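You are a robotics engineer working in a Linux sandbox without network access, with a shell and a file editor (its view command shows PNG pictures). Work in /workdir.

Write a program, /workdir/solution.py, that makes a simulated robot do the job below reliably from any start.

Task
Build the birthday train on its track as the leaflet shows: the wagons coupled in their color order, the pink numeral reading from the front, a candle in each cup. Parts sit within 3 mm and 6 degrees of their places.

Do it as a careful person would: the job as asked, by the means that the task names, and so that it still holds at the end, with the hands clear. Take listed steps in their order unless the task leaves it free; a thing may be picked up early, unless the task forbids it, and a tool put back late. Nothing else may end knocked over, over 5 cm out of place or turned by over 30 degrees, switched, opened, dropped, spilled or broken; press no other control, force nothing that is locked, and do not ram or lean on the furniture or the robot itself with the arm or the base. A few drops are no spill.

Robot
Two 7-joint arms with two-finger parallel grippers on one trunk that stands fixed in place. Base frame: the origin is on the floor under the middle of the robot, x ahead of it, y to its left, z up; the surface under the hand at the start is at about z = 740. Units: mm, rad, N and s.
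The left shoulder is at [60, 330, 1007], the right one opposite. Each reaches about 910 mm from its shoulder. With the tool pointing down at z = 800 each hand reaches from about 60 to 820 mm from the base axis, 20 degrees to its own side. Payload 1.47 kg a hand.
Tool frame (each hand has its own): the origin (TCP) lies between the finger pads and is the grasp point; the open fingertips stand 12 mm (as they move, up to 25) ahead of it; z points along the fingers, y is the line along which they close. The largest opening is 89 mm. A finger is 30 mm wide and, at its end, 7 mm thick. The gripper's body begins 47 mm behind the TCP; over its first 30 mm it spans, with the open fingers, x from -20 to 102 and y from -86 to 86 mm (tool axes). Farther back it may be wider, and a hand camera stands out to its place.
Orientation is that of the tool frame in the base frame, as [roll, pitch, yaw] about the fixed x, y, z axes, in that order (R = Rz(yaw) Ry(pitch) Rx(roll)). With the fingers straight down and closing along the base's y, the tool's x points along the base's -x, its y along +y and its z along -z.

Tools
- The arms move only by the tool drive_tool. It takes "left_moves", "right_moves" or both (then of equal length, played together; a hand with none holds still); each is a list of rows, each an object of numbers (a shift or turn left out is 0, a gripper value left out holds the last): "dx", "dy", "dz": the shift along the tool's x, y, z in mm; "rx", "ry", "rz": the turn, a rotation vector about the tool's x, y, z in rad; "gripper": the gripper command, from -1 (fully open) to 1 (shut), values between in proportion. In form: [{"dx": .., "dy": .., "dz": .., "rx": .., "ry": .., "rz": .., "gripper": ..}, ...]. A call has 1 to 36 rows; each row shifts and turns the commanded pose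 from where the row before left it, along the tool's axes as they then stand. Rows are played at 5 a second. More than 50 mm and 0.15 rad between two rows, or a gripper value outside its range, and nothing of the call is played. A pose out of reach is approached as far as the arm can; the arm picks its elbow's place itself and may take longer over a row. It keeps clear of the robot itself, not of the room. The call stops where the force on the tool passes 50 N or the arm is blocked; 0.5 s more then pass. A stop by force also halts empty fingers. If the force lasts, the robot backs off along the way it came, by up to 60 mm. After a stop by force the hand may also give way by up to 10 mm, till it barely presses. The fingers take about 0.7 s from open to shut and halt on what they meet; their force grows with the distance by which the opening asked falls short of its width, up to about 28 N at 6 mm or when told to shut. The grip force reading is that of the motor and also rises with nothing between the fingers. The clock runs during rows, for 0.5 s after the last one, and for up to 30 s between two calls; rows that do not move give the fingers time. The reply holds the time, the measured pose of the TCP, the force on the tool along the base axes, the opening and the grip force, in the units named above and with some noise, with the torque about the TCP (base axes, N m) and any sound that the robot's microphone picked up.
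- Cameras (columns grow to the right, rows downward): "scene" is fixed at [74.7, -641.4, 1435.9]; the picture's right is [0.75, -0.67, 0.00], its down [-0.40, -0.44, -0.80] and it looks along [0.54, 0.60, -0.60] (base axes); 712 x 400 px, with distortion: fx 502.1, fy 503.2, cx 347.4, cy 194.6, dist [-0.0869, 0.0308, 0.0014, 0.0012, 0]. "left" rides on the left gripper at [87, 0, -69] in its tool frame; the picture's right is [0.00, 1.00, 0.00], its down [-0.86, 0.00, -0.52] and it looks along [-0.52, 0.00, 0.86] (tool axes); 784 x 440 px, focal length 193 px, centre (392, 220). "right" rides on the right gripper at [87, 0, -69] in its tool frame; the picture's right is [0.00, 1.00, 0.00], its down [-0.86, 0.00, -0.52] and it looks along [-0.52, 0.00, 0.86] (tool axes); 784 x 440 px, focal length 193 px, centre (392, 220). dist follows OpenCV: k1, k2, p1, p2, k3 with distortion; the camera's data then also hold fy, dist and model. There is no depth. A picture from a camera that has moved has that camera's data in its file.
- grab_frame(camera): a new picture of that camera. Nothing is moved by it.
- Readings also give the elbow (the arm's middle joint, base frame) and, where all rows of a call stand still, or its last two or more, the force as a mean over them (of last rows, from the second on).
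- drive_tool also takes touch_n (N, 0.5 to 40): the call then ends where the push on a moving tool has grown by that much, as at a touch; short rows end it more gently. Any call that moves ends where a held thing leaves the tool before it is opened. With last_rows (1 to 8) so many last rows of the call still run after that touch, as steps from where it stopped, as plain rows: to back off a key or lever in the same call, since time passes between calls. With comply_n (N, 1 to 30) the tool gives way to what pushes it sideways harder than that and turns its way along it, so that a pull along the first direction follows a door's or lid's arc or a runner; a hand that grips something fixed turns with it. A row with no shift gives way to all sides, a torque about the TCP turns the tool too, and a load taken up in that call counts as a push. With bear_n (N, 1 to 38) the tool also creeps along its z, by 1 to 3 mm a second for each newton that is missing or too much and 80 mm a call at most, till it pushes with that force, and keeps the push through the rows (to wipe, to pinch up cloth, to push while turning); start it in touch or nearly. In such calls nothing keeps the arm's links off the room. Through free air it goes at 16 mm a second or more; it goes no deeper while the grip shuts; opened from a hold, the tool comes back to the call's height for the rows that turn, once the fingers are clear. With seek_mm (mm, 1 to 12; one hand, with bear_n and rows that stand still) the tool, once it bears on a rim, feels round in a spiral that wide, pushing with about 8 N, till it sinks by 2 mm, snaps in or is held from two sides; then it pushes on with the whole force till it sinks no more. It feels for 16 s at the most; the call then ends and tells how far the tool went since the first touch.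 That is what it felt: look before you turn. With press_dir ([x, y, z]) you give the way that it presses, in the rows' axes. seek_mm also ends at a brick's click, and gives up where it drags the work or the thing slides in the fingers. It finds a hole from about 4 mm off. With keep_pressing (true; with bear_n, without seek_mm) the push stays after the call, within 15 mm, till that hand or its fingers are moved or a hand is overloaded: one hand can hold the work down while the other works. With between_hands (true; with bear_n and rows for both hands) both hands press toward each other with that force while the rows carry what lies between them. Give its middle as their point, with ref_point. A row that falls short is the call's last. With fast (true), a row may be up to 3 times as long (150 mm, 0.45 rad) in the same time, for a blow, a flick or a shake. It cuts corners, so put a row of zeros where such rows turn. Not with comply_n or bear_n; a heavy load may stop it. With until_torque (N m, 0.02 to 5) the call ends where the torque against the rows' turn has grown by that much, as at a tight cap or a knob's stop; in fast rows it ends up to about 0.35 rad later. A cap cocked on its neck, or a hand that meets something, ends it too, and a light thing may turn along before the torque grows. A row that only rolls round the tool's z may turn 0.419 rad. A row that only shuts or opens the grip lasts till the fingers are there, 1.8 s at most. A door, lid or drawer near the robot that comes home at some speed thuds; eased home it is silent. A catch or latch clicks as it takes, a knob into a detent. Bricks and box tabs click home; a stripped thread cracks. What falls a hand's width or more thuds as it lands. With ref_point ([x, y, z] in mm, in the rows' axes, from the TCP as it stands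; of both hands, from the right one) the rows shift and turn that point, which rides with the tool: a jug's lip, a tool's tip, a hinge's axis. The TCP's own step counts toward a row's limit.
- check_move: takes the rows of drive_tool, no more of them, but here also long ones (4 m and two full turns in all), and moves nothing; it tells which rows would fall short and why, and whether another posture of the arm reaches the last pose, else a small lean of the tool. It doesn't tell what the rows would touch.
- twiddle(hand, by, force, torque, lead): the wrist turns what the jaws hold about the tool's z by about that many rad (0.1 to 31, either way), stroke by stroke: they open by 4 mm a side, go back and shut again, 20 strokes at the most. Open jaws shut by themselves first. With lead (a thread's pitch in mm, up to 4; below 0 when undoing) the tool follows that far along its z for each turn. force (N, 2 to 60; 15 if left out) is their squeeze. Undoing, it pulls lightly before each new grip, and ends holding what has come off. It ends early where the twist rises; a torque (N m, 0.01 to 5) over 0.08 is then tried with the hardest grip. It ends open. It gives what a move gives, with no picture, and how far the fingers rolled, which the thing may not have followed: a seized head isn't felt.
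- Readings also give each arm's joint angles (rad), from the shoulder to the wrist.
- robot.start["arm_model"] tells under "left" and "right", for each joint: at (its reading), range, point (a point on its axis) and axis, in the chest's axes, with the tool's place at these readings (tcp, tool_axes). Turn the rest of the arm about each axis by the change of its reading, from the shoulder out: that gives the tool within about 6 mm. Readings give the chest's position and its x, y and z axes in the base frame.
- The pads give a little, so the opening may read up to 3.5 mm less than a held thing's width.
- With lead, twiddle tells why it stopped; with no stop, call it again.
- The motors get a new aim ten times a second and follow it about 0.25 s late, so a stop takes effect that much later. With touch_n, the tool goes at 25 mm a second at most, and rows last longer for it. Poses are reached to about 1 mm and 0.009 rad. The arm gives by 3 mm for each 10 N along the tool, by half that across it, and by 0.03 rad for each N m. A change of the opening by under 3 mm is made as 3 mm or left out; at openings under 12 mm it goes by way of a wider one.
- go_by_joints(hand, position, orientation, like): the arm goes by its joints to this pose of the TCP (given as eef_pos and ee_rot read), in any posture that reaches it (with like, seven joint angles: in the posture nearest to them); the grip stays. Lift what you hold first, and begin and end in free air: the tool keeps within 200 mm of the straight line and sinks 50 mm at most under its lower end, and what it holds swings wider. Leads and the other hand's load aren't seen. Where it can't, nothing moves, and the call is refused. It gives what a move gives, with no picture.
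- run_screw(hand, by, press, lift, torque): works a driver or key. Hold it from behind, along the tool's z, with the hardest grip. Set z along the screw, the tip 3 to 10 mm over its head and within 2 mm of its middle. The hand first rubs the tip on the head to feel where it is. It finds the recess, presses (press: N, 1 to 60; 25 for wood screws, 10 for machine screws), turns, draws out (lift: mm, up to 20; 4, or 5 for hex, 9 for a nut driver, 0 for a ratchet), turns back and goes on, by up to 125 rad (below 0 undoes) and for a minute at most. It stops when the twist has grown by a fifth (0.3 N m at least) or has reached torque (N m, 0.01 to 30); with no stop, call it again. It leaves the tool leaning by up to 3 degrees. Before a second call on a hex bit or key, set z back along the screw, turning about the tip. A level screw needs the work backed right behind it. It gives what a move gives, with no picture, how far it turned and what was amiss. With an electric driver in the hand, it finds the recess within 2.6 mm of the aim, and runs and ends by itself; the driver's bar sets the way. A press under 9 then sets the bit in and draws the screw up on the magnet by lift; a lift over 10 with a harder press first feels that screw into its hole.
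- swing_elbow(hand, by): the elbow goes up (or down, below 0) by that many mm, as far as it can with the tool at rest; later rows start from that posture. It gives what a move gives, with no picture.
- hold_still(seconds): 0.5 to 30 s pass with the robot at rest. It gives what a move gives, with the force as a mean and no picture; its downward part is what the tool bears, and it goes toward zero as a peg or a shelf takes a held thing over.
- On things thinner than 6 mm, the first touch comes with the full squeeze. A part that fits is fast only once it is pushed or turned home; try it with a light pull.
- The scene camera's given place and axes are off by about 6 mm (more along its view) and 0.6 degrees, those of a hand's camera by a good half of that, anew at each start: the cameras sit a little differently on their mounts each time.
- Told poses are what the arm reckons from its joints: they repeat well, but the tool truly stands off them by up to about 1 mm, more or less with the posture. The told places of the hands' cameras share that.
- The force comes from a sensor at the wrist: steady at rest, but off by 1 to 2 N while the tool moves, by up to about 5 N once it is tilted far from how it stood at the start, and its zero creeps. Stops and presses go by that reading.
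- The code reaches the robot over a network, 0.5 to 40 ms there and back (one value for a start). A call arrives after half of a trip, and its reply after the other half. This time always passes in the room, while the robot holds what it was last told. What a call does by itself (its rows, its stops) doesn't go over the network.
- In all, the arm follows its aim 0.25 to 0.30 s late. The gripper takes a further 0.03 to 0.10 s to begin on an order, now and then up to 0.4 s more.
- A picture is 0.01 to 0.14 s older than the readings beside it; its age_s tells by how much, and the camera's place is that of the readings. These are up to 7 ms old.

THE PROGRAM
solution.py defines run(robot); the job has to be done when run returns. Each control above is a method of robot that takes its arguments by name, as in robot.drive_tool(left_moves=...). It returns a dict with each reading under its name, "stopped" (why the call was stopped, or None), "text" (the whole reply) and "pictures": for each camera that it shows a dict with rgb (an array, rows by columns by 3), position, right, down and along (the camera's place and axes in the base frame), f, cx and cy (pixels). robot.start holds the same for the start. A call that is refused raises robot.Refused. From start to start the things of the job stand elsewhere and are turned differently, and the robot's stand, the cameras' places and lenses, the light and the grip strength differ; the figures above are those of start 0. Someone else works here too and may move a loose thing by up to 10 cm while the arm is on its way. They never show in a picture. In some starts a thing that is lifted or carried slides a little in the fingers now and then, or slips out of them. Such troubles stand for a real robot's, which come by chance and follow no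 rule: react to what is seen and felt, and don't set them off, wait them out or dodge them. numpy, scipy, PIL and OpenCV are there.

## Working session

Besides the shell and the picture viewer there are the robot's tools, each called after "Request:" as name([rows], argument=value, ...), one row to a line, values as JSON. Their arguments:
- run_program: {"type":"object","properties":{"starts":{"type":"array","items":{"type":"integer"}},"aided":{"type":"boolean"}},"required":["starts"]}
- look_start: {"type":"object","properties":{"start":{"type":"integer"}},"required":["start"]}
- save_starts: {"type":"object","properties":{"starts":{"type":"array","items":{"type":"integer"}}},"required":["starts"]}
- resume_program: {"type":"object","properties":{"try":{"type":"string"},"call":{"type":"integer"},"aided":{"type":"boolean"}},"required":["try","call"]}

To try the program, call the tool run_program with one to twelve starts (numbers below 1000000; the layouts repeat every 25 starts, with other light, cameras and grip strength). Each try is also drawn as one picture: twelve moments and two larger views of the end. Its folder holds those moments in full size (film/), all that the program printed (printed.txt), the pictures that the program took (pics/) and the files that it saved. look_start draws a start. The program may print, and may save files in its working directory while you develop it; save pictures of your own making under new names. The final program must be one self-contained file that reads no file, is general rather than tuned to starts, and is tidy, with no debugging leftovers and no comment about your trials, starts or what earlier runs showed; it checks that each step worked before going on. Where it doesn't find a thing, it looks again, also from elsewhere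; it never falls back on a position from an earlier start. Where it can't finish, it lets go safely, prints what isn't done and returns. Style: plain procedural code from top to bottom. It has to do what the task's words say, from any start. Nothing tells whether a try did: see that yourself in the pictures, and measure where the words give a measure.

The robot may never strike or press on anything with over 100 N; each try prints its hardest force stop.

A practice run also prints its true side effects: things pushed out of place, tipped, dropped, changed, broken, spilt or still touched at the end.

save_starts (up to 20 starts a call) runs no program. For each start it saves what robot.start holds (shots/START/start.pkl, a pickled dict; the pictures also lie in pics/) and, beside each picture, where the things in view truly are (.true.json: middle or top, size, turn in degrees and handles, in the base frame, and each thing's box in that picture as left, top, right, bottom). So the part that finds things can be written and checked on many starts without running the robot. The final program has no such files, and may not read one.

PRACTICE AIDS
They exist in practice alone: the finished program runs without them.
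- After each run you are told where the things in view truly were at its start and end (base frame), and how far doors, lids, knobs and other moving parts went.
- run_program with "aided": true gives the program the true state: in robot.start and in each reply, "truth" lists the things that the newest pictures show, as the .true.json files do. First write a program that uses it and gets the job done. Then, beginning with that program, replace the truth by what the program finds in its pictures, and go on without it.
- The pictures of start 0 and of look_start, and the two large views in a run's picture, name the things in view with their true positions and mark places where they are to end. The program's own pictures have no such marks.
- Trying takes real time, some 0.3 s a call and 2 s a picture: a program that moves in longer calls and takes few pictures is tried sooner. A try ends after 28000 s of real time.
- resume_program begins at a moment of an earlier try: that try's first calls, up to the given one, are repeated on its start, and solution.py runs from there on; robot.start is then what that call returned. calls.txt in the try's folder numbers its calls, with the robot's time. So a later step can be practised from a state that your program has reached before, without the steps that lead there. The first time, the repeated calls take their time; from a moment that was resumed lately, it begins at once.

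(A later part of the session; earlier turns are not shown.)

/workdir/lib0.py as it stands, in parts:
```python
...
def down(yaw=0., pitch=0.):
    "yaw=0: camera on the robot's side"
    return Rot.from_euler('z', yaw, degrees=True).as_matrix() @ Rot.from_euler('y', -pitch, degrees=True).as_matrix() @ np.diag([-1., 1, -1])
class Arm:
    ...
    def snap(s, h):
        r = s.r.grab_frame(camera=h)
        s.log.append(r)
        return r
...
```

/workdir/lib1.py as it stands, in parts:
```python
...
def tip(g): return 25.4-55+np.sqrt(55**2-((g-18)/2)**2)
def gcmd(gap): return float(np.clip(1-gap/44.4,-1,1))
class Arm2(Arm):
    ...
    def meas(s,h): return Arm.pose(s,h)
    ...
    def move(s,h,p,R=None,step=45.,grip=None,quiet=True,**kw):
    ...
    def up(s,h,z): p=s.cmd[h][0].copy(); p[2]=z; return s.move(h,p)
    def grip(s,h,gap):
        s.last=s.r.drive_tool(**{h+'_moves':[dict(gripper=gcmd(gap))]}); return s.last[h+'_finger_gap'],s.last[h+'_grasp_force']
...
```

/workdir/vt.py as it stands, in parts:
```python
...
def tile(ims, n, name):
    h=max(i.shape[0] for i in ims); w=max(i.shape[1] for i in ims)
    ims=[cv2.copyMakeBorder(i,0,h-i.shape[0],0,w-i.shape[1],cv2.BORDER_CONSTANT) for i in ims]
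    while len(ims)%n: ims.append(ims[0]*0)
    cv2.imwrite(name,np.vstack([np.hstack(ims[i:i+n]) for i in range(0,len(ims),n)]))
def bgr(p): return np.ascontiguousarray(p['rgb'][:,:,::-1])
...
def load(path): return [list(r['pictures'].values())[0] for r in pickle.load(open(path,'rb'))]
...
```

Request:
resume_program(try="008_start0", call=199)

```text
start 0: the program ran to its end; ended at 477 s after 233 calls; force stops 0; side effects: none; picture: runs/009_start0/film.png
truly, at the start (base frame, mm): train track middle [528.0, 102.0, 768.0], turned -90.0 degrees; engine boiler middle [616.0, 468.0, 767.0], turned -146.0 degrees; smoke stack middle [481.0, 456.0, 755.0], turned -81.0 degrees; engine cab middle [387.0, 248.0, 763.0], turned -161.0 degrees; purple wagon middle [669.0, 193.0, 755.0], turned 96.0 degrees; blue wagon middle [751.0, 406.0, 755.0], turned -85.0 degrees; orange wagon middle [755.0, 257.0, 755.0], turned -88.0 degrees; number four middle [612.0, -371.0, 772.0], turned 24.0 degrees; candle cup middle [732.0, -25.0, 750.0], turned -101.0 degrees; birthday candle middle [753.0, -105.0, 781.0], turned -110.0 degrees; candle cup middle [671.0, -6.0, 750.0], turned -74.0 degrees; birthday candle middle [737.0, -153.0, 781.0], turned -110.0 degrees; candle cup middle [609.0, -206.0, 750.0], turned -95.0 degrees; birthday candle middle [720.0, -200.0, 781.0], turned -110.0 degrees; candle cup middle [547.0, -270.0, 750.0], turned -71.0 degrees; birthday candle middle [703.0, -247.0, 781.0], turned -110.0 degrees
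truly, at the end (base frame, mm): train track middle [528.0, 103.0, 768.0], turned -90.0 degrees; engine boiler middle [527.0, 289.0, 801.0], turned -90.0 degrees; smoke stack middle [527.0, 302.0, 832.0], turned -78.0 degrees; engine cab middle [528.0, 235.0, 805.0], turned -180.0 degrees; purple wagon middle [528.0, 153.0, 767.0], turned -90.0 degrees; blue wagon middle [528.0, 50.0, 767.0], turned -90.0 degrees; orange wagon middle [529.0, -51.0, 767.0], turned -90.0 degrees; number four middle [528.0, 154.0, 810.0], turned -91.0 degrees; candle cup middle [732.0, -25.0, 750.0], turned -101.0 degrees; birthday candle middle [753.0, -106.0, 781.0], turned -110.0 degrees; candle cup middle [528.0, 71.0, 784.0], turned -69.0 degrees; birthday candle middle [529.0, -30.0, 814.0], turned -91.0 degrees; candle cup middle [529.0, 27.0, 784.0], turned -100.0 degrees; birthday candle middle [529.0, 27.0, 814.0], turned -89.0 degrees; candle cup middle [529.0, -30.0, 784.0], turned -71.0 degrees; birthday candle middle [528.0, 71.0, 814.0], turned -89.0 degrees

left_joint angles: [1.44, -1.311, -1.15, 2.173, -1.112, 1.754, -2.051]
left_elbow: [70.9, 612.1, 1103.2]
right_eef_pos: [526.5, -27.2, 810.2]
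right_ee_rot: [-3.141, 0.003, 3.138]
right_force: [0.3, -0.4, 0.4]
right_mean force: [-0.11, -0.76, 6.75]
right_torque: [0.04, 0.02, 0.0]
right_finger_gap: 20.4
right_grasp_force: 27.5
right_joint angles: [-0.279, 0.792, 1.026, 1.822, -0.806, 1.009, -2.054]
right_elbow: [291.1, -350.0, 1194.0]
right joints allow a turn about the tool's z of: [6.283, -1.047]
the right tool went since the first touch: [-4.3, 0.3, -8.5]
chest position: [-0.0, 0.2, 1007.1]
chest axes: [[1.0, 0.0, 0.0], [0.0, 1.0, 0.0], [0.0, 0.0, 1.0]]
stopped in row 3 (right hand): it sank and bears again, or is held from two sides; the commanded pose is now the measured one
[-2.2749253   2.09898562  0.83637567]
pick [-0.4  0.5 -1. ] (12.0, 28.2) [0.2, -0.2, -0.1]
 lifted 12.0 [0.2, -0.2, -0.2]
  tap (-1.2, 0) above [-0.7  0.2 20. ] end [-1.6 -0.3 12.1] F [0.4, -0.2, 0.1] free
  tap (1.2, 0) above [ 0.8 -0.5 19. ] end [ 0.9 -0.4 12.1] F [0.2, -0.2, 0.1] free
  tap (0, -1.2) above [-0.  -1.2 19.1] end [ 0.1 -1.2 11.6] F [0.0, 0.0, 0.0] free
  tap (0, 1.2) above [-0.6  1.4 18.8] end [-0.3  0.9 11.8] F [0.0, -0.4, 0.0] free
  seat (0, 0) [-0.4  0.3  1.5] [0.3, 0.0, 0.3] True
pick [-0.9  0.3 -0.4] (12.0, 27.7) [0.2, 0.6, 2.0]
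 lifted 12.0 [0.2, -0.4, 0.0]
  seat (0, 0) [-0.   0.7  2.3] [0.0, -0.2, 0.3] True
pick [-0.8 -0.1 -0.2] (12.0, 28.4) [0.0, -0.3, -0.2]
 lifted 12.0 [0.1, -0.7, -0.4]
clock: 471.1
left_eef_pos: [450.7, 451.3, 951.8]
left_ee_rot: [3.14, 0.0, -2.618]
left_force: [0.4, -0.2, -0.5]
left_mean force: [0.42, -0.29, -0.45]
left_torque: [0.05, 0.07, 0.01]
left_finger_gap: 52.4
left_grasp_force: 0.1
left_joint angles: [1.438, -1.307, -1.15, 2.173, -1.11, 1.751, -2.051]
left_elbow: [71.0, 611.0, 1103.9]
right_eef_pos: [535.3, -25.9, 855.3]
right_ee_rot: [-3.14, -0.009, 3.133]
right_force: [-2.5, -0.7, 7.2]
right_mean force: [0.02, -0.69, 7.74]
right_torque: [0.05, 0.16, 0.0]
right_finger_gap: 12.0
right_grasp_force: 27.3
right_joint angles: [-0.262, 0.716, 1.026, 1.751, -0.682, 1.089, -2.133]
right_elbow: [277.0, -341.9, 1209.9]
right joints allow a turn about the tool's z of: [5.585, -1.047]
the right tool went since the first touch: [2.9, 1.8, -4.0]
chest position: [-0.2, 0.2, 1007.1]
chest axes: [[1.0, 0.0, 0.0002], [0.0, 1.0, 0.0], [-0.0002, 0.0, 1.0]]
[ 6.5250747   3.39898562 12.98187913]
  ! right [535.3 -25.9 900. ] [ 0.7 -1.5 -4.6] None
```

```bash
cd /workdir; grep -v -E '^(left|chest|clock|right_(j|e|t))' runs/009*/printed.txt | head -42 | cut -c1-250
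```

```text
pick [0.6 0.2 0.4] (40.0, 28.0) [-0.1, -0.3, 0.0]
 lifted 40.0 [0.3, -0.3, -0.9]
  seat (0, 0) [-0.3 -0.4 -0.2] [0.1, 0.0, 0.2] True
pick [0.6 0.4 1. ] (40.0, 28.0) [0.1, 0.1, 0.1]
 lifted 40.0 [-0.2, -0.3, -0.4]
  seat (0, 0) [-0.5  0.5  0.5] [0.5, 0.1, 0.4] True
pick [-0.4 -0.5 -0.4] (12.0, 27.8) [0.1, -0.1, 0.1]
 lifted 12.0 [0.3, 0.0, 0.2]
  ! right [528.3 102.7 900. ] [ 1.3 -2.7 -1. ] None
  ! right [528.3 152.7 900. ] [-2.1  1.2  1.9] None
  tap (-1.2, 0) above [-1.2  0.2 12.5] end [-0.8 -0.   9.7] F [0.2, 0.3, 0.4] STOP
  tap (1.2, 0) above [ 1.2  0.3 13. ] end [1.2 0.4 9.9] F [0.0, 0.3, 0.3] STOP
  tap (0, -1.2) above [-0.1 -1.4 12.6] end [-0.1 -1.2  9.9] F [0.3, 0.3, 0.4] STOP
  tap (0, 1.2) above [ 0.3  1.  12.8] end [0.6 1.1 9.9] F [0.2, 0.3, 0.4] STOP
  seat (0, 0) [ 0.7 -0.1  9.6] [0.2, 0.1, 0.2] True
  seat (0, 0) [0.2 0.5 9.6] [0.1, 0.1, 0.5] True
  seat (0.5, 0) [ 0.8 -0.   9.6] [-0.2, 0.2, 0.3] True
  seat (-0.5, 0) [-0.5  0.3  9.7] [0.3, 0.3, 0.3] True
  seat (0, 0.5) [0.1 0.8 9.8] [0.1, 0.3, 0.4] True
  seat (0, -0.5) [ 0.7 -0.1  9.6] [0.2, 0.2, 0.2] True
  seat (1, 0) [1.1 0.4 9.6] [0.0, 0.0, 0.4] True
  seat (-1, 0) [-0.4  0.4  9.7] [0.2, 0.0, 0.3] True
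  seat (0, 1) [0.4 1.3 9.8] [0.3, 0.3, 0.4] True
  seat (0, -1) [ 0.4 -0.5  9.7] [0.2, 0.1, 0.2] True
pick [-0.6 -0.3  0.4] (20.4, 28.0) [0.3, 0.2, 0.1]
 lifted 20.4 [0.3, -0.2, -0.6]
  tap (-1.2, 0) above [-0.9  0.7 12.9] end [-1.1  0.4  4.9] F [0.1, 0.0, -0.5] free
  tap (1.2, 0) above [ 1.6  0.4 11.5] end [ 1.5  0.5 10.7] F [0.1, 0.0, 0.1] STOP
  tap (0, -1.2) above [ 0.2 -0.6 11.5] end [-0.1 -1.1  4.5] F [0.1, 0.0, -0.4] free
  tap (0, 1.2) above [ 0.3  0.8 11.4] end [-0.3  1.7 10.8] F [0.2, 0.0, 0.1] STOP
  seat (0, 0) [0.3 0.3 2.8] [0.2, 0.0, 0.3] True
pick [-1.1  0.1 -0.6] (22.0, 27.6) [0.2, -0.2, -0.2]
 lifted 21.6 [0.3, 0.1, -0.5]
  seat (0, 0) [ 0.3 -0.   0.4] [0.2, 0.0, 0.1] True
pick [-0.8  0.3  0.4] (20.4, 27.8) [0.1, -0.1, 0.0]
 lifted 20.4 [0.2, -0.2, -0.7]
right_force: [0.3, -0.4, 0.4]
right_mean force: [-0.11, -0.76, 6.75]
right_finger_gap: 20.4
right_grasp_force: 27.5
right joints allow a turn about the tool's z of: [6.283, -1.047]
the right tool went since the first touch: [-4.3, 0.3, -8.5]
```

```bash
cd /workdir; python3 -c "
from vt import *
P=load('runs/009_start0/log.pkl')
print(len(P))
tile([cv2.resize(bgr(P[i])[130:330,292:492][::-1,::-1],None,fx=1.9,fy=1.9,interpolation=cv2.INTER_CUBIC) for i in (14,16,18,19,20,23,24,27,28,31,32,40,41,42)]+[cv2.resize(bgr(P[-1])[60:360,242:542][::-1,::-1],(380,380))],5,'view/a.png')
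"
```

```text
43
```

View /workdir/view/a.png

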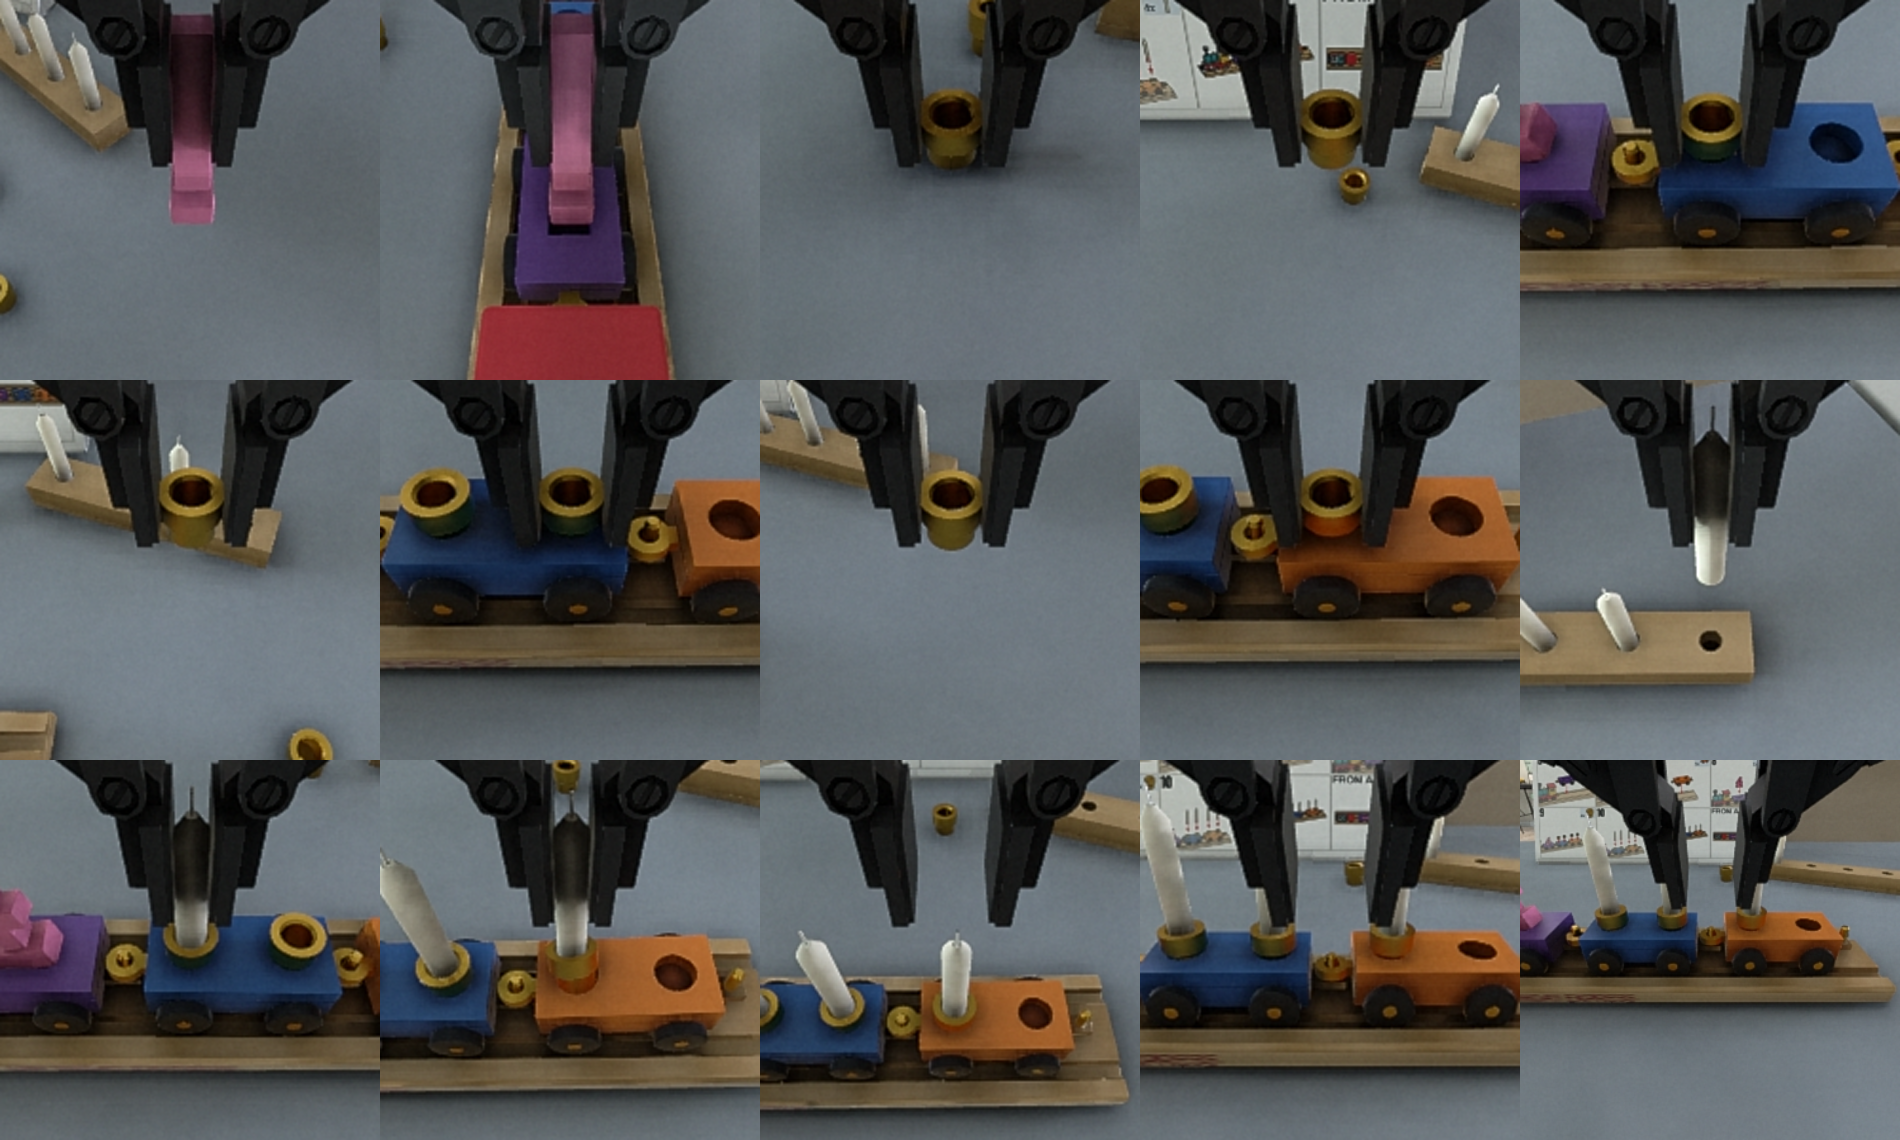

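```bash
cd /workdir; cat > solution.py <<'EOF'
import sys, os
sys.path.insert(0, '/workdir')
from lib1 import *
G={'engine boiler':(17,32),'engine cab':(34,40),'smoke stack':(19,25),'purple wagon':(21.5,40),'blue wagon':(21.5,40),'orange wagon':(21.5,40),'number four':(30,12),'candle cup':(11,22),'birthday candle':(46,12)}
def run(robot):
    a = Arm2(robot)
    park={'left':[330,480,1000],'right':[330,-480,1000]}
    for h in park: a.move(h,park[h],down())
    T=list(robot.start['truth']); SH={'left':np.array([60,330]),'right':np.array([60,-330])}
    def find(name,c):
        L=[t for t in a.last['truth'] if t['name']==name]
        return min(L,key=lambda t:np.linalg.norm(np.array(t['centre'])-c)) if L else None
    order=['engine boiler','engine cab','smoke stack','purple wagon','blue wagon','orange wagon','number four','candle cup','birthday candle']
    last=None
    for t in sorted([t for t in T if t['name'] in G],key=lambda t:order.index(t['name'])):
        n=t['name']; c=np.array(t['centre']); h='left' if c[1]>0 else 'right'; d=c[:2]-SH[h]
        if np.linalg.norm(d)>700 or c[0]>760: continue
        if last and last!=h: a.move(last,park[last],down())
        last=h
        b=np.degrees(np.arctan2(d[1],d[0])); s=1 if h=='left' else -1
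        zt,w=G[n]
        def yawof(t):
            if n in('smoke stack','candle cup'): return b
            y=t['yaw']+(90 if 'birthday' in n else 0)
            return b+s*((s*(y-b)+15)%180-15)
        yaw=yawof(t)
        a.up(h,900); a.move(h,[c[0],c[1],900],down(b+s*60)); a.move(h,[c[0],c[1],900],down(yaw),grip=gcmd(w+20)); a.snap(h); a.move(h,[c[0],c[1],880])
        t2=find(n,c)
        if t2 is None: print(n,'unseen'); continue
        if np.linalg.norm(np.array(t2['centre'])-c)>2:
            print('MOVED',n,c,t['yaw'],'->',t2['centre'],t2['yaw'],a.last['clock']); t=t2; c=np.array(t['centre']); yaw=yawof(t)
            a.move(h,[c[0],c[1],880],down(yaw))
        p=np.array([c[0],c[1],740+zt+tip(w)]); a.move(h,p); g=a.grip(h,0)
        def rel():
            q,Q=a.meas(h); t=find(n,q); return np.round(Q.T@(t['centre']-q)),t['tilt'],t['centre']
        r0=rel(); out=[]
        for k,q in enumerate([p+[0,0,25],[p[0],p[1],900],[500,s*50,900],[500,s*50,860],[p[0],p[1],900],p+[0,0,20]]):
            a.move(h,q); r=rel()
            if np.abs(r[0]-r0[0]).max()>1.5 or abs(r[1]-r0[1])>1 or a.last['stopped']:
                print('SLIP',n,'leg',k,r0[:2],'->',r,a.last[h+'_finger_gap'],a.last['stopped'],a.last['clock'],[l for l in a.last['text'].split('\n') if 'sound' in l or 'hear' in l]); a.snap(h); r0=r
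            if a.last[h+'_finger_gap']<5 or a.last['stopped']: break
        else: a.move(h,p,step=3,touch_n=4)
        a.grip(h,w+15); a.up(h,900)
        print(n,g,end='; ')
EOF
```

```text
(no output)
```

Request:
run_program(starts=[1,2,3,4,6,7], aided=true)

```text
start 1: the program ran to its end; ended at 255 s after 195 calls; force stops 0; side effects: none; picture: runs/010_start1/film.png
truly, at the start (base frame, mm): train track middle [504.0, -24.0, 768.0], turned -95.0 degrees; engine boiler middle [637.0, 501.0, 767.0], turned 90.0 degrees; smoke stack middle [412.0, 180.0, 755.0], turned 172.0 degrees; engine cab middle [609.0, 383.0, 763.0], turned 104.0 degrees; purple wagon middle [628.0, 188.0, 755.0], turned 71.0 degrees; blue wagon middle [714.0, 330.0, 755.0], turned -96.0 degrees; orange wagon middle [747.0, 161.0, 755.0], turned -88.0 degrees; number four middle [541.0, -374.0, 772.0], turned 15.0 degrees; candle cup middle [636.0, -124.0, 750.0], turned 106.0 degrees; birthday candle middle [751.0, -74.0, 781.0], turned -101.0 degrees; candle cup middle [591.0, -239.0, 750.0], turned 86.0 degrees; birthday candle middle [742.0, -123.0, 781.0], turned -101.0 degrees; candle cup middle [641.0, -254.0, 750.0], turned 113.0 degrees; birthday candle middle [732.0, -172.0, 781.0], turned -101.0 degrees; candle cup middle [706.0, -287.0, 750.0], turned -53.0 degrees; birthday candle middle [723.0, -221.0, 781.0], turned -101.0 degrees
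truly, at the end (base frame, mm): train track middle [504.0, -24.0, 768.0], turned -95.0 degrees; engine boiler middle [638.0, 501.0, 767.0], turned 90.0 degrees; engine cab middle [636.0, 291.0, 759.0], turned 132.0 degrees; purple wagon middle [629.0, 187.0, 755.0], turned 71.0 degrees; blue wagon middle [715.0, 330.0, 755.0], turned -96.0 degrees; orange wagon middle [747.0, 161.0, 755.0], turned -88.0 degrees; number four middle [541.0, -373.0, 772.0], turned 15.0 degrees; candle cup middle [636.0, -123.0, 750.0], turned 105.0 degrees; birthday candle middle [751.0, -74.0, 781.0], turned -101.0 degrees; candle cup middle [592.0, -238.0, 750.0], turned 85.0 degrees; birthday candle middle [742.0, -123.0, 781.0], turned -101.0 degrees; candle cup middle [641.0, -253.0, 750.0], turned 119.0 degrees; birthday candle middle [732.0, -172.0, 781.0], turned -101.0 degrees; candle cup middle [706.0, -287.0, 750.0], turned -54.0 degrees; birthday candle middle [722.0, -221.0, 781.0], turned -101.0 degrees; candle block middle [737.0, -147.0, 751.0], turned -101.0 degrees
SLIP engine boiler leg 4 (array([ 0., -0., 15.]), 0) -> (array([-0.,  0., 15.]), 4, [637.0, 500.0, 885.0]) 31.7 None 25.3 []
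engine boiler (31.7, 21.5);   ! left [609. 383. 900.] [ 0.7  1.5 -1.2] stopped in row 8 (left hand): the held thing left the tool; the commanded pose is now the measured one
SLIP engine cab leg 4 (array([-1.,  0., 33.]), 0) -> (array([ 97.,  -3., 140.]), 87, [636.0, 291.0, 759.0]) 0.0 stopped in row 8 (left hand): the held thing left the tool; the commanded pose is now the measured one 47.4 ['heard: thud']
engine cab (39.6, 20.6); smoke stack (24.0, 21.2); purple wagon (40.0, 21.1); blue wagon (40.0, 20.7); number four (12.1, 21.1); candle cup (22.0, 20.7); candle cup (21.1, 20.7); candle cup (20.5, 20.4); candle cup (21.6, 20.7); birthday candle (12.1, 20.4); birthday candle (12.1, 20.3);

start 2: the program ran to its end; ended at 331 s after 238 calls; force stops 0; side effects: none; picture: runs/010_start2/film.png
truly, at the start (base frame, mm): train track middle [485.0, 108.0, 768.0], turned -92.0 degrees; engine boiler middle [584.0, 419.0, 767.0], turned -93.0 degrees; smoke stack middle [642.0, 533.0, 755.0], turned 38.0 degrees; engine cab middle [359.0, 302.0, 763.0], turned 159.0 degrees; purple wagon middle [640.0, 290.0, 755.0], turned -87.0 degrees; blue wagon middle [712.0, 445.0, 755.0], turned -86.0 degrees; orange wagon middle [731.0, 248.0, 755.0], turned -88.0 degrees; number four middle [643.0, 190.0, 772.0], turned -108.0 degrees; candle cup middle [615.0, -19.0, 750.0], turned -124.0 degrees; birthday candle middle [682.0, -78.0, 781.0], turned -89.0 degrees; candle cup middle [571.0, -153.0, 750.0], turned -151.0 degrees; birthday candle middle [683.0, -128.0, 781.0], turned -89.0 degrees; candle cup middle [563.0, -239.0, 750.0], turned 87.0 degrees; birthday candle middle [684.0, -178.0, 781.0], turned -89.0 degrees; candle cup middle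 [600.0, -309.0, 750.0], turned -75.0 degrees; birthday candle middle [685.0, -228.0, 781.0], turned -89.0 degrees
truly, at the end (base frame, mm): train track middle [485.0, 108.0, 768.0], turned -92.0 degrees; engine boiler middle [584.0, 420.0, 767.0], turned -93.0 degrees; smoke stack middle [723.0, 564.0, 751.0], turned 70.0 degrees; engine cab middle [359.0, 301.0, 763.0], turned 159.0 degrees; purple wagon middle [641.0, 290.0, 755.0], turned -87.0 degrees; blue wagon middle [712.0, 445.0, 755.0], turned -86.0 degrees; orange wagon middle [733.0, 248.0, 755.0], turned -88.0 degrees; number four middle [643.0, 190.0, 772.0], turned -108.0 degrees; candle cup middle [616.0, -18.0, 750.0], turned -127.0 degrees; birthday candle middle [681.0, -77.0, 781.0], turned -89.0 degrees; candle cup middle [571.0, -153.0, 750.0], turned -149.0 degrees; birthday candle middle [683.0, -128.0, 781.0], turned -88.0 degrees; candle cup middle [564.0, -238.0, 750.0], turned 84.0 degrees; birthday candle middle [685.0, -178.0, 781.0], turned -88.0 degrees; candle cup middle [600.0, -309.0, 750.0], turned -74.0 degrees; birthday candle middle [685.0, -228.0, 781.0], turned -88.0 degrees
engine boiler (31.7, 27.8); engine cab (39.6, 27.9); SLIP smoke stack leg 0 (array([-87.,   3.,  32.]), 77) -> (array([-87.,   3.,  56.]), 77, [723.0, 564.0, 751.0]) 0.0 None 63.4 []
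smoke stack (0.0, 22.9); purple wagon (40.0, 27.6);   ! left [712.  445.  810.8] [-0.7 -1.1 -3.8] None
blue wagon (40.0, 28.1);   ! left [731.  248.  805.8] [0.2 0.  3.1] None
orange wagon (40.0, 28.0); number four (12.1, 28.0);   ! left [ 330.  480. 1000.] [-0.6  0.  -3.2] None
candle cup (20.3, 27.9); candle cup (21.6, 28.2); candle cup (21.2, 28.3); candle cup (21.2, 28.0); birthday candle (12.1, 28.1); birthday candle (12.1, 28.3); birthday candle (12.1, 28.3); birthday candle (12.1, 28.8);

start 3: the program ran to its end; ended at 302 s after 214 calls; force stops 0; side effects: none; picture: runs/010_start3/film.png
truly, at the start (base frame, mm): train track middle [535.0, 0.0, 768.0], turned -90.0 degrees; engine boiler middle [421.0, -14.0, 767.0], turned -159.0 degrees; smoke stack middle [702.0, 394.0, 755.0], turned -114.0 degrees; engine cab middle [592.0, 479.0, 763.0], turned 26.0 degrees; purple wagon middle [639.0, 109.0, 755.0], turned -72.0 degrees; blue wagon middle [610.0, 360.0, 755.0], turned -66.0 degrees; orange wagon middle [744.0, 113.0, 755.0], turned -100.0 degrees; number four middle [377.0, -260.0, 772.0], turned -25.0 degrees; candle cup middle [651.0, -51.0, 750.0], turned -68.0 degrees; birthday candle middle [751.0, -129.0, 781.0], turned -100.0 degrees; candle cup middle [669.0, -193.0, 750.0], turned 69.0 degrees; birthday candle middle [742.0, -178.0, 781.0], turned -100.0 degrees; candle cup middle [644.0, -309.0, 750.0], turned -88.0 degrees; birthday candle middle [733.0, -228.0, 781.0], turned -100.0 degrees; candle cup middle [601.0, -305.0, 750.0], turned 166.0 degrees; birthday candle middle [724.0, -277.0, 781.0], turned -100.0 degrees
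truly, at the end (base frame, mm): train track middle [535.0, 0.0, 768.0], turned -90.0 degrees; engine boiler middle [421.0, -13.0, 767.0], turned -159.0 degrees; smoke stack middle [702.0, 395.0, 755.0], turned -114.0 degrees; engine cab middle [593.0, 479.0, 763.0], turned 26.0 degrees; purple wagon middle [640.0, 109.0, 755.0], turned -72.0 degrees; blue wagon middle [610.0, 361.0, 755.0], turned -66.0 degrees; orange wagon middle [744.0, 113.0, 755.0], turned -100.0 degrees; number four middle [377.0, -259.0, 772.0], turned -25.0 degrees; candle cup middle [651.0, -49.0, 750.0], turned -68.0 degrees; birthday candle middle [751.0, -126.0, 781.0], turned -100.0 degrees; candle cup middle [669.0, -192.0, 750.0], turned 71.0 degrees; birthday candle middle [742.0, -175.0, 781.0], turned -100.0 degrees; candle cup middle [644.0, -308.0, 750.0], turned -88.0 degrees; birthday candle middle [734.0, -224.0, 781.0], turned -100.0 degrees; candle cup middle [602.0, -304.0, 750.0], turned 161.0 degrees; birthday candle middle [725.0, -274.0, 781.0], turned -100.0 degrees
engine boiler (32.0, 28.5); engine cab (39.6, 27.7); smoke stack (24.8, 28.3); purple wagon (40.0, 27.5); blue wagon (40.0, 27.8); number four (12.1, 28.3); candle cup (21.9, 28.3); candle cup (21.6, 27.7); candle cup (21.9, 27.9); candle cup (20.4, 27.6); SLIP birthday candle leg 2 (array([ 1.,  2., 29.]), 1) -> (array([ 1.,  0., 29.]), 1, [500.0, -49.0, 870.0]) 12.1 None 250.8 []
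SLIP birthday candle leg 4 (array([ 1.,  0., 29.]), 1) -> (array([ 0.,  2., 29.]), 0, [742.0, -177.0, 869.0]) 12.1 None 254.6 []
birthday candle (12.1, 28.2);   ! right [ 733. -228.  900.] [-0.6 -1.2 -2.9] None
birthday candle (12.1, 28.1); birthday candle (12.1, 28.1);

start 4: the program ran to its end; ended at 306 s after 230 calls; force stops 0; side effects: none; picture: runs/010_start4/film.png
truly, at the start (base frame, mm): train track middle [524.0, 103.0, 768.0], turned -99.0 degrees; engine boiler middle [662.0, 487.0, 767.0], turned 5.0 degrees; smoke stack middle [469.0, 392.0, 755.0], turned 39.0 degrees; engine cab middle [624.0, 388.0, 763.0], turned -32.0 degrees; purple wagon middle [647.0, 145.0, 755.0], turned -94.0 degrees; blue wagon middle [705.0, 327.0, 755.0], turned -98.0 degrees; orange wagon middle [736.0, 179.0, 755.0], turned -90.0 degrees; number four middle [684.0, -231.0, 772.0], turned -90.0 degrees; candle cup middle [752.0, -111.0, 750.0], turned -55.0 degrees; birthday candle middle [743.0, -204.0, 781.0], turned -95.0 degrees; candle cup middle [651.0, -142.0, 750.0], turned -109.0 degrees; birthday candle middle [739.0, -254.0, 781.0], turned -95.0 degrees; candle cup middle [516.0, -285.0, 750.0], turned -76.0 degrees; birthday candle middle [735.0, -304.0, 781.0], turned -95.0 degrees; candle cup middle [495.0, -354.0, 750.0], turned -67.0 degrees; birthday candle middle [731.0, -354.0, 781.0], turned -95.0 degrees
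truly, at the end (base frame, mm): train track middle [524.0, 103.0, 768.0], turned -99.0 degrees; engine boiler middle [663.0, 487.0, 767.0], turned 5.0 degrees; smoke stack middle [469.0, 392.0, 755.0], turned 39.0 degrees; engine cab middle [624.0, 388.0, 763.0], turned -32.0 degrees; purple wagon middle [648.0, 145.0, 755.0], turned -94.0 degrees; blue wagon middle [707.0, 328.0, 755.0], turned -100.0 degrees; orange wagon middle [738.0, 178.0, 755.0], turned -90.0 degrees; number four middle [684.0, -231.0, 772.0], turned -90.0 degrees; candle cup middle [752.0, -111.0, 750.0], turned -55.0 degrees; birthday candle middle [744.0, -205.0, 781.0], turned -95.0 degrees; candle cup middle [652.0, -142.0, 750.0], turned -108.0 degrees; birthday candle middle [738.0, -255.0, 781.0], turned -95.0 degrees; birthday candle middle [735.0, -305.0, 781.0], turned -95.0 degrees; birthday candle middle [730.0, -355.0, 781.0], turned -95.0 degrees; candle block middle [737.0, -279.0, 751.0], turned -95.0 degrees; bead tube middle [460.0, 700.0, 779.0], turned 0.0 degrees
SLIP engine boiler leg 3 (array([-0.,  0., 14.]), 0) -> (array([-0., -1., 16.]), 0, [500.0, 49.0, 844.0]) 31.5 None 20.6 []
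SLIP engine boiler leg 4 (array([-0., -1., 16.]), 0) -> (array([-1., -0., 14.]), 0, [663.0, 485.0, 885.0]) 31.5 None 24.1 []
engine boiler (31.5, 27.8); engine cab (39.7, 27.4); SLIP smoke stack leg 2 (array([ 0.,  1., 27.]), 0) -> (array([ 0., -1., 27.]), 0, [499.0, 50.0, 871.0]) 24.8 None 68.1 []
smoke stack (24.8, 27.6); purple wagon (39.9, 27.8);   ! left [500.  50. 900.] [-1.  -0.9 -2.7] None
blue wagon (39.9, 27.9); orange wagon (39.9, 27.7); number four (12.0, 28.2); candle cup (21.6, 27.9); candle cup (21.6, 27.9); candle cup (20.4, 27.7); birthday candle (12.0, 28.2); birthday candle (12.0, 27.6); birthday candle (12.0, 27.8); birthday candle (12.0, 28.6);

start 6: the program ran to its end; ended at 267 s after 207 calls; force stops 0; side effects: none; picture: runs/010_start6/film.png
truly, at the start (base frame, mm): train track middle [540.0, 2.0, 768.0], turned -91.0 degrees; engine boiler middle [512.0, 300.0, 767.0], turned -116.0 degrees; smoke stack middle [336.0, 222.0, 755.0], turned -44.0 degrees; engine cab middle [633.0, 21.0, 763.0], turned 43.0 degrees; purple wagon middle [655.0, 158.0, 755.0], turned -99.0 degrees; blue wagon middle [788.0, 347.0, 755.0], turned 47.0 degrees; orange wagon middle [741.0, 167.0, 755.0], turned -95.0 degrees; number four middle [376.0, -129.0, 772.0], turned 173.0 degrees; candle cup middle [662.0, -85.0, 750.0], turned -127.0 degrees; birthday candle middle [717.0, -203.0, 781.0], turned -86.0 degrees; candle cup middle [664.0, -228.0, 750.0], turned 54.0 degrees; birthday candle middle [721.0, -252.0, 781.0], turned -86.0 degrees; candle cup middle [550.0, -322.0, 750.0], turned -111.0 degrees; birthday candle middle [724.0, -302.0, 781.0], turned -86.0 degrees; candle cup middle [561.0, -402.0, 750.0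], turned -52.0 degrees; birthday candle middle [728.0, -352.0, 781.0], turned -86.0 degrees
truly, at the end (base frame, mm): train track middle [540.0, 2.0, 768.0], turned -91.0 degrees; engine boiler middle [512.0, 300.0, 767.0], turned -116.0 degrees; smoke stack middle [336.0, 221.0, 755.0], turned -44.0 degrees; engine cab middle [633.0, 21.0, 763.0], turned 43.0 degrees; purple wagon middle [656.0, 158.0, 755.0], turned -99.0 degrees; blue wagon middle [788.0, 347.0, 755.0], turned 47.0 degrees; orange wagon middle [741.0, 167.0, 755.0], turned -95.0 degrees; number four middle [375.0, -128.0, 772.0], turned 173.0 degrees; candle cup middle [662.0, -85.0, 750.0], turned -128.0 degrees; birthday candle middle [717.0, -202.0, 781.0], turned -86.0 degrees; candle cup middle [665.0, -228.0, 750.0], turned 54.0 degrees; birthday candle middle [721.0, -252.0, 781.0], turned -86.0 degrees; birthday candle middle [725.0, -302.0, 781.0], turned -66.0 degrees; birthday candle middle [728.0, -352.0, 781.0], turned -70.0 degrees; candle block middle [723.0, -277.0, 751.0], turned -86.0 degrees; dough tub middle [340.0, 700.0, 773.0], turned 0.0 degrees
engine boiler (31.7, 27.7); engine cab (40.0, 27.8); smoke stack (24.7, 28.2); SLIP purple wagon leg 1 (array([-1.,  0., 30.]), 0) -> (array([-1., -0., 33.]), 0, [655.0, 159.0, 865.0]) 40.0 None 75.3 []
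purple wagon (40.0, 27.7); number four (12.0, 27.7); candle cup (21.3, 27.8); candle cup (22.1, 27.5); SLIP candle cup leg 0 (array([-10., -80.,  26.]), 0) -> (array([-10., -80.,  52.]), 0, [561.0, -402.0, 750.0]) 0.0 None 160.0 []
candle cup (0.0, 22.8); candle cup (22.1, 27.5); birthday candle (12.0, 28.1); birthday candle (12.0, 28.5); birthday candle (12.0, 28.0); birthday candle (12.0, 27.9);

start 7: the program ran to its end; ended at 283 s after 212 calls; force stops 0; side effects: none; picture: runs/010_start7/film.png
truly, at the start (base frame, mm): train track middle [488.0, -34.0, 768.0], turned -97.0 degrees; engine boiler middle [585.0, 240.0, 767.0], turned 179.0 degrees; smoke stack middle [761.0, 261.0, 755.0], turned 91.0 degrees; engine cab middle [700.0, 322.0, 763.0], turned 77.0 degrees; purple wagon middle [633.0, 96.0, 755.0], turned -105.0 degrees; blue wagon middle [733.0, 421.0, 755.0], turned 18.0 degrees; orange wagon middle [752.0, 144.0, 755.0], turned -95.0 degrees; number four middle [618.0, -385.0, 772.0], turned 83.0 degrees; candle cup middle [583.0, -126.0, 750.0], turned -98.0 degrees; birthday candle middle [704.0, -129.0, 781.0], turned -99.0 degrees; candle cup middle [602.0, -252.0, 750.0], turned -102.0 degrees; birthday candle middle [696.0, -179.0, 781.0], turned -99.0 degrees; candle cup middle [560.0, -332.0, 750.0], turned -64.0 degrees; birthday candle middle [689.0, -228.0, 781.0], turned -99.0 degrees; candle cup middle [720.0, -356.0, 750.0], turned 119.0 degrees; birthday candle middle [681.0, -278.0, 781.0], turned -99.0 degrees
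truly, at the end (base frame, mm): train track middle [488.0, -34.0, 768.0], turned -97.0 degrees; engine boiler middle [585.0, 240.0, 767.0], turned 179.0 degrees; smoke stack middle [761.0, 261.0, 755.0], turned 91.0 degrees; engine cab middle [700.0, 321.0, 763.0], turned 77.0 degrees; purple wagon middle [634.0, 96.0, 755.0], turned -105.0 degrees; blue wagon middle [733.0, 421.0, 755.0], turned 18.0 degrees; orange wagon middle [752.0, 144.0, 755.0], turned -95.0 degrees; number four middle [618.0, -384.0, 772.0], turned 83.0 degrees; candle cup middle [583.0, -126.0, 750.0], turned -90.0 degrees; birthday candle middle [704.0, -129.0, 781.0], turned -98.0 degrees; candle cup middle [602.0, -252.0, 750.0], turned -103.0 degrees; birthday candle middle [696.0, -179.0, 781.0], turned -99.0 degrees; candle cup middle [561.0, -333.0, 750.0], turned -68.0 degrees; birthday candle middle [690.0, -228.0, 781.0], turned -98.0 degrees; candle cup middle [720.0, -356.0, 750.0], turned 109.0 degrees; birthday candle middle [682.0, -277.0, 781.0], turned -99.0 degrees
engine boiler (32.0, 23.2); engine cab (39.5, 22.8); SLIP purple wagon leg 1 (array([-1.,  1., 30.]), 0) -> (array([-1., -1., 31.]), 0, [634.0, 97.0, 869.0]) 40.0 None 60.2 []
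purple wagon (40.0, 22.9); blue wagon (40.0, 22.4); number four (12.0, 22.6); candle cup (20.3, 22.8); candle cup (20.3, 23.4); candle cup (20.3, 22.5); candle cup (20.3, 23.2); birthday candle (12.0, 22.9); birthday candle (12.0, 23.1); birthday candle (12.0, 22.9); birthday candle (12.0, 22.9);
```

```bash
cd /workdir; ls runs/010_start2/pics/*.png | head -12 | tr '\n' ' '; ls runs/010_start2/film;  sed -n 36,52p runs/010_start2/calls.txt | tr '\n' ';'; ls runs/010_start6/pics/*.png | tr '\n' ' '; python3 -c "
from vt import *
import glob
a=sorted(glob.glob('runs/010_start2/pics/*left.png'))[3:5]
b=sorted(glob.glob('runs/010_start6/pics/*right.png'))[4:7]
c=sorted(glob.glob('runs/010_start1/pics/*left.png'))[2:5]
print(a,b,c)
tile([cv2.imread(f)[::-1,::-1][60:,80:-80] for f in a+[c[2]]+b],3,'view/a.png')
"
```

```text
runs/010_start2/pics/000_left.png runs/010_start2/pics/000_right.png runs/010_start2/pics/000_scene.png runs/010_start2/pics/008_left.png runs/010_start2/pics/028_left.png runs/010_start2/pics/048_left.png runs/010_start2/pics/053_left.png runs/010_start2/pics/061_left.png runs/010_start2/pics/081_left.png runs/010_start2/pics/101_left.png runs/010_start2/pics/121_left.png runs/010_start2/pics/140_right.png 00_0s.png
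01_23s.png
02_40s.png
03_65s.png
04_81s.png
05_104s.png
06_123s.png
07_155s.png
08_184s.png
09_228s.png
10_269s.png
11_331s.png
36 55.7 s drive_tool;37 58.6 s drive_tool;38 58.6 s grab_frame;39 60.2 s drive_tool;40 61.5 s drive_tool;41 62.6 s drive_tool;42 63.4 s drive_tool;43 63.4 s grab_frame;44 64.5 s drive_tool;45 66.5 s drive_tool;46 67.2 s drive_tool;47 69.7 s drive_tool;48 71.3 s drive_tool;49 71.3 s grab_frame;50 72.8 s drive_tool;51 74.0 s drive_tool;52 75.6 s drive_tool;runs/010_start6/pics/000_left.png runs/010_start6/pics/000_right.png runs/010_start6/pics/000_scene.png runs/010_start6/pics/007_left.png runs/010_start6/pics/027_left.png runs/010_start6/pics/046_left.png runs/010_start6/pics/066_left.png runs/010_start6/pics/072_left.png runs/010_start6/pics/088_right.png runs/010_start6/pics/107_right.png runs/010_start6/pics/126_right.png runs/010_start6/pics/144_right.png runs/010_start6/pics/150_right.png runs/010_start6/pics/157_right.png runs/010_start6/pics/175_right.png runs/010_start6/pics/193_right.png runs/010_start6/pics/211_right.png runs/010_start6/pics/228_right.png ['runs/010_start2/pics/048_left.png', 'runs/010_start2/pics/053_left.png'] ['runs/010_start6/pics/144_right.png', 'runs/010_start6/pics/150_right.png', 'runs/010_start6/pics/157_right.png'] ['runs/010_start1/pics/019_left.png', 'runs/010_start1/pics/029_left.png', 'runs/010_start1/pics/040_left.png']
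```

View /workdir/view/a.png

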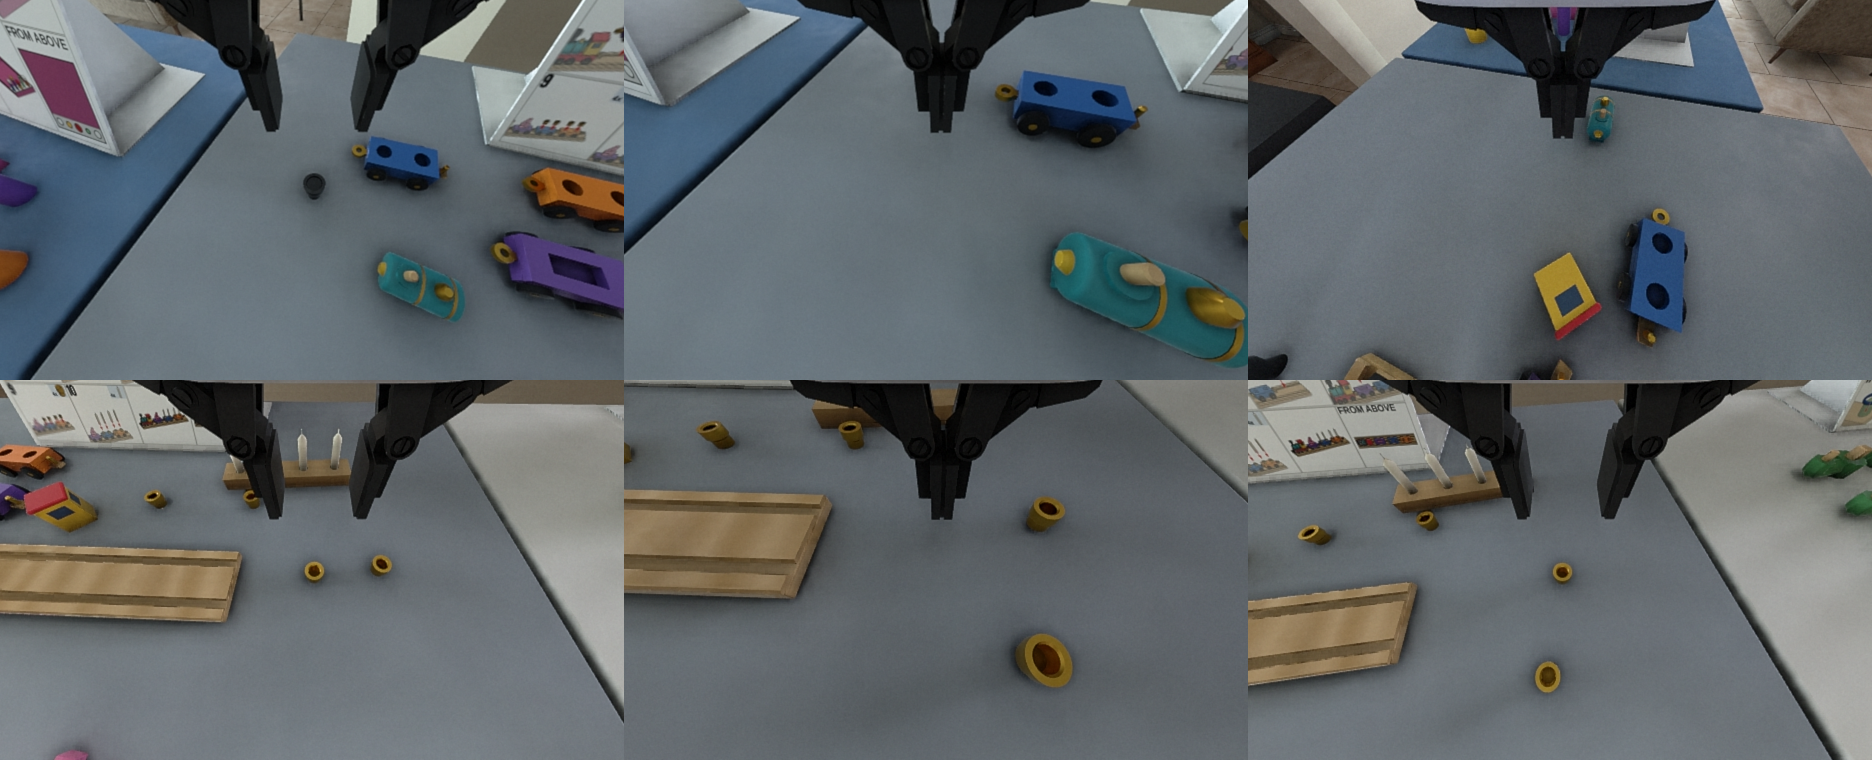

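```bash
cd /workdir; cat > solution.py <<'EOF'
import sys, os
sys.path.insert(0, '/workdir')
from lib1 import *
def run(robot):
    a = Arm2(robot); L='left'; Rr='right'
    T={t['name']:t for t in robot.start['truth']}
    tr=T['train track']; u=np.array([np.cos(np.radians(tr['yaw'])),np.sin(np.radians(tr['yaw'])),0]); ch=np.array(tr['centre'])-165*u
    park={'left':[330,480,1000],'right':[330,-480,1000]}
    for h in park: a.move(h,park[h],down())
    r=robot.check_move(left_moves=[dict(dx=-100,dz=100),dict(rz=1.5),dict(rz=-3),dict(dx=600)]); print({k:v for k,v in r.items() if k!='truth'})
    r=robot.check_move(left_moves=[dict(dx=-100,dz=100)]); print({k:v for k,v in r.items() if k!='truth'})
    out={'truth':T}
    for h,s in ((L,1),(Rr,-1)):
        a.log=[]
        a.move(h,[330,s*250,950],down())
        for g in (88.8,66,44,22,8):
            a.grip(h,g); a.move(h,a.cmd[h][0]); r=a.snap(h); r['state']=dict(a.last)
        a.grip(h,88.8)
        b=np.degrees(np.arctan2(ch[1]-s*330,ch[0]-60))
        for yaw,dist,z,pitch in [(0,-60,830,0),(0,0,830,30),(60,-40,830,0),(120,-50,830,0),(180,-50,830,0),(240,-40,830,0),(180,-80,860,-20),(90,-60,880,0),(0,-60,900,0)]:
            y=b+s*yaw; p=np.array([ch[0],ch[1],z])-dist*np.array([np.cos(np.radians(y)),np.sin(np.radians(y)),0])
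            if np.hypot(p[0]-60,p[1]-s*330)>700: continue
            a.up(h,870); a.move(h,[p[0],p[1],870],down(y,pitch)); a.move(h,p); a.move(h,p); r=a.snap(h); r['state']=dict(a.last)
        a.up(h,900); a.move(h,park[h],down(s*90)); a.move(h,park[h],down()); out[h]=a.log
    pickle.dump(out, open('log.pkl','wb'))
EOF
```

```text
(no output)
```

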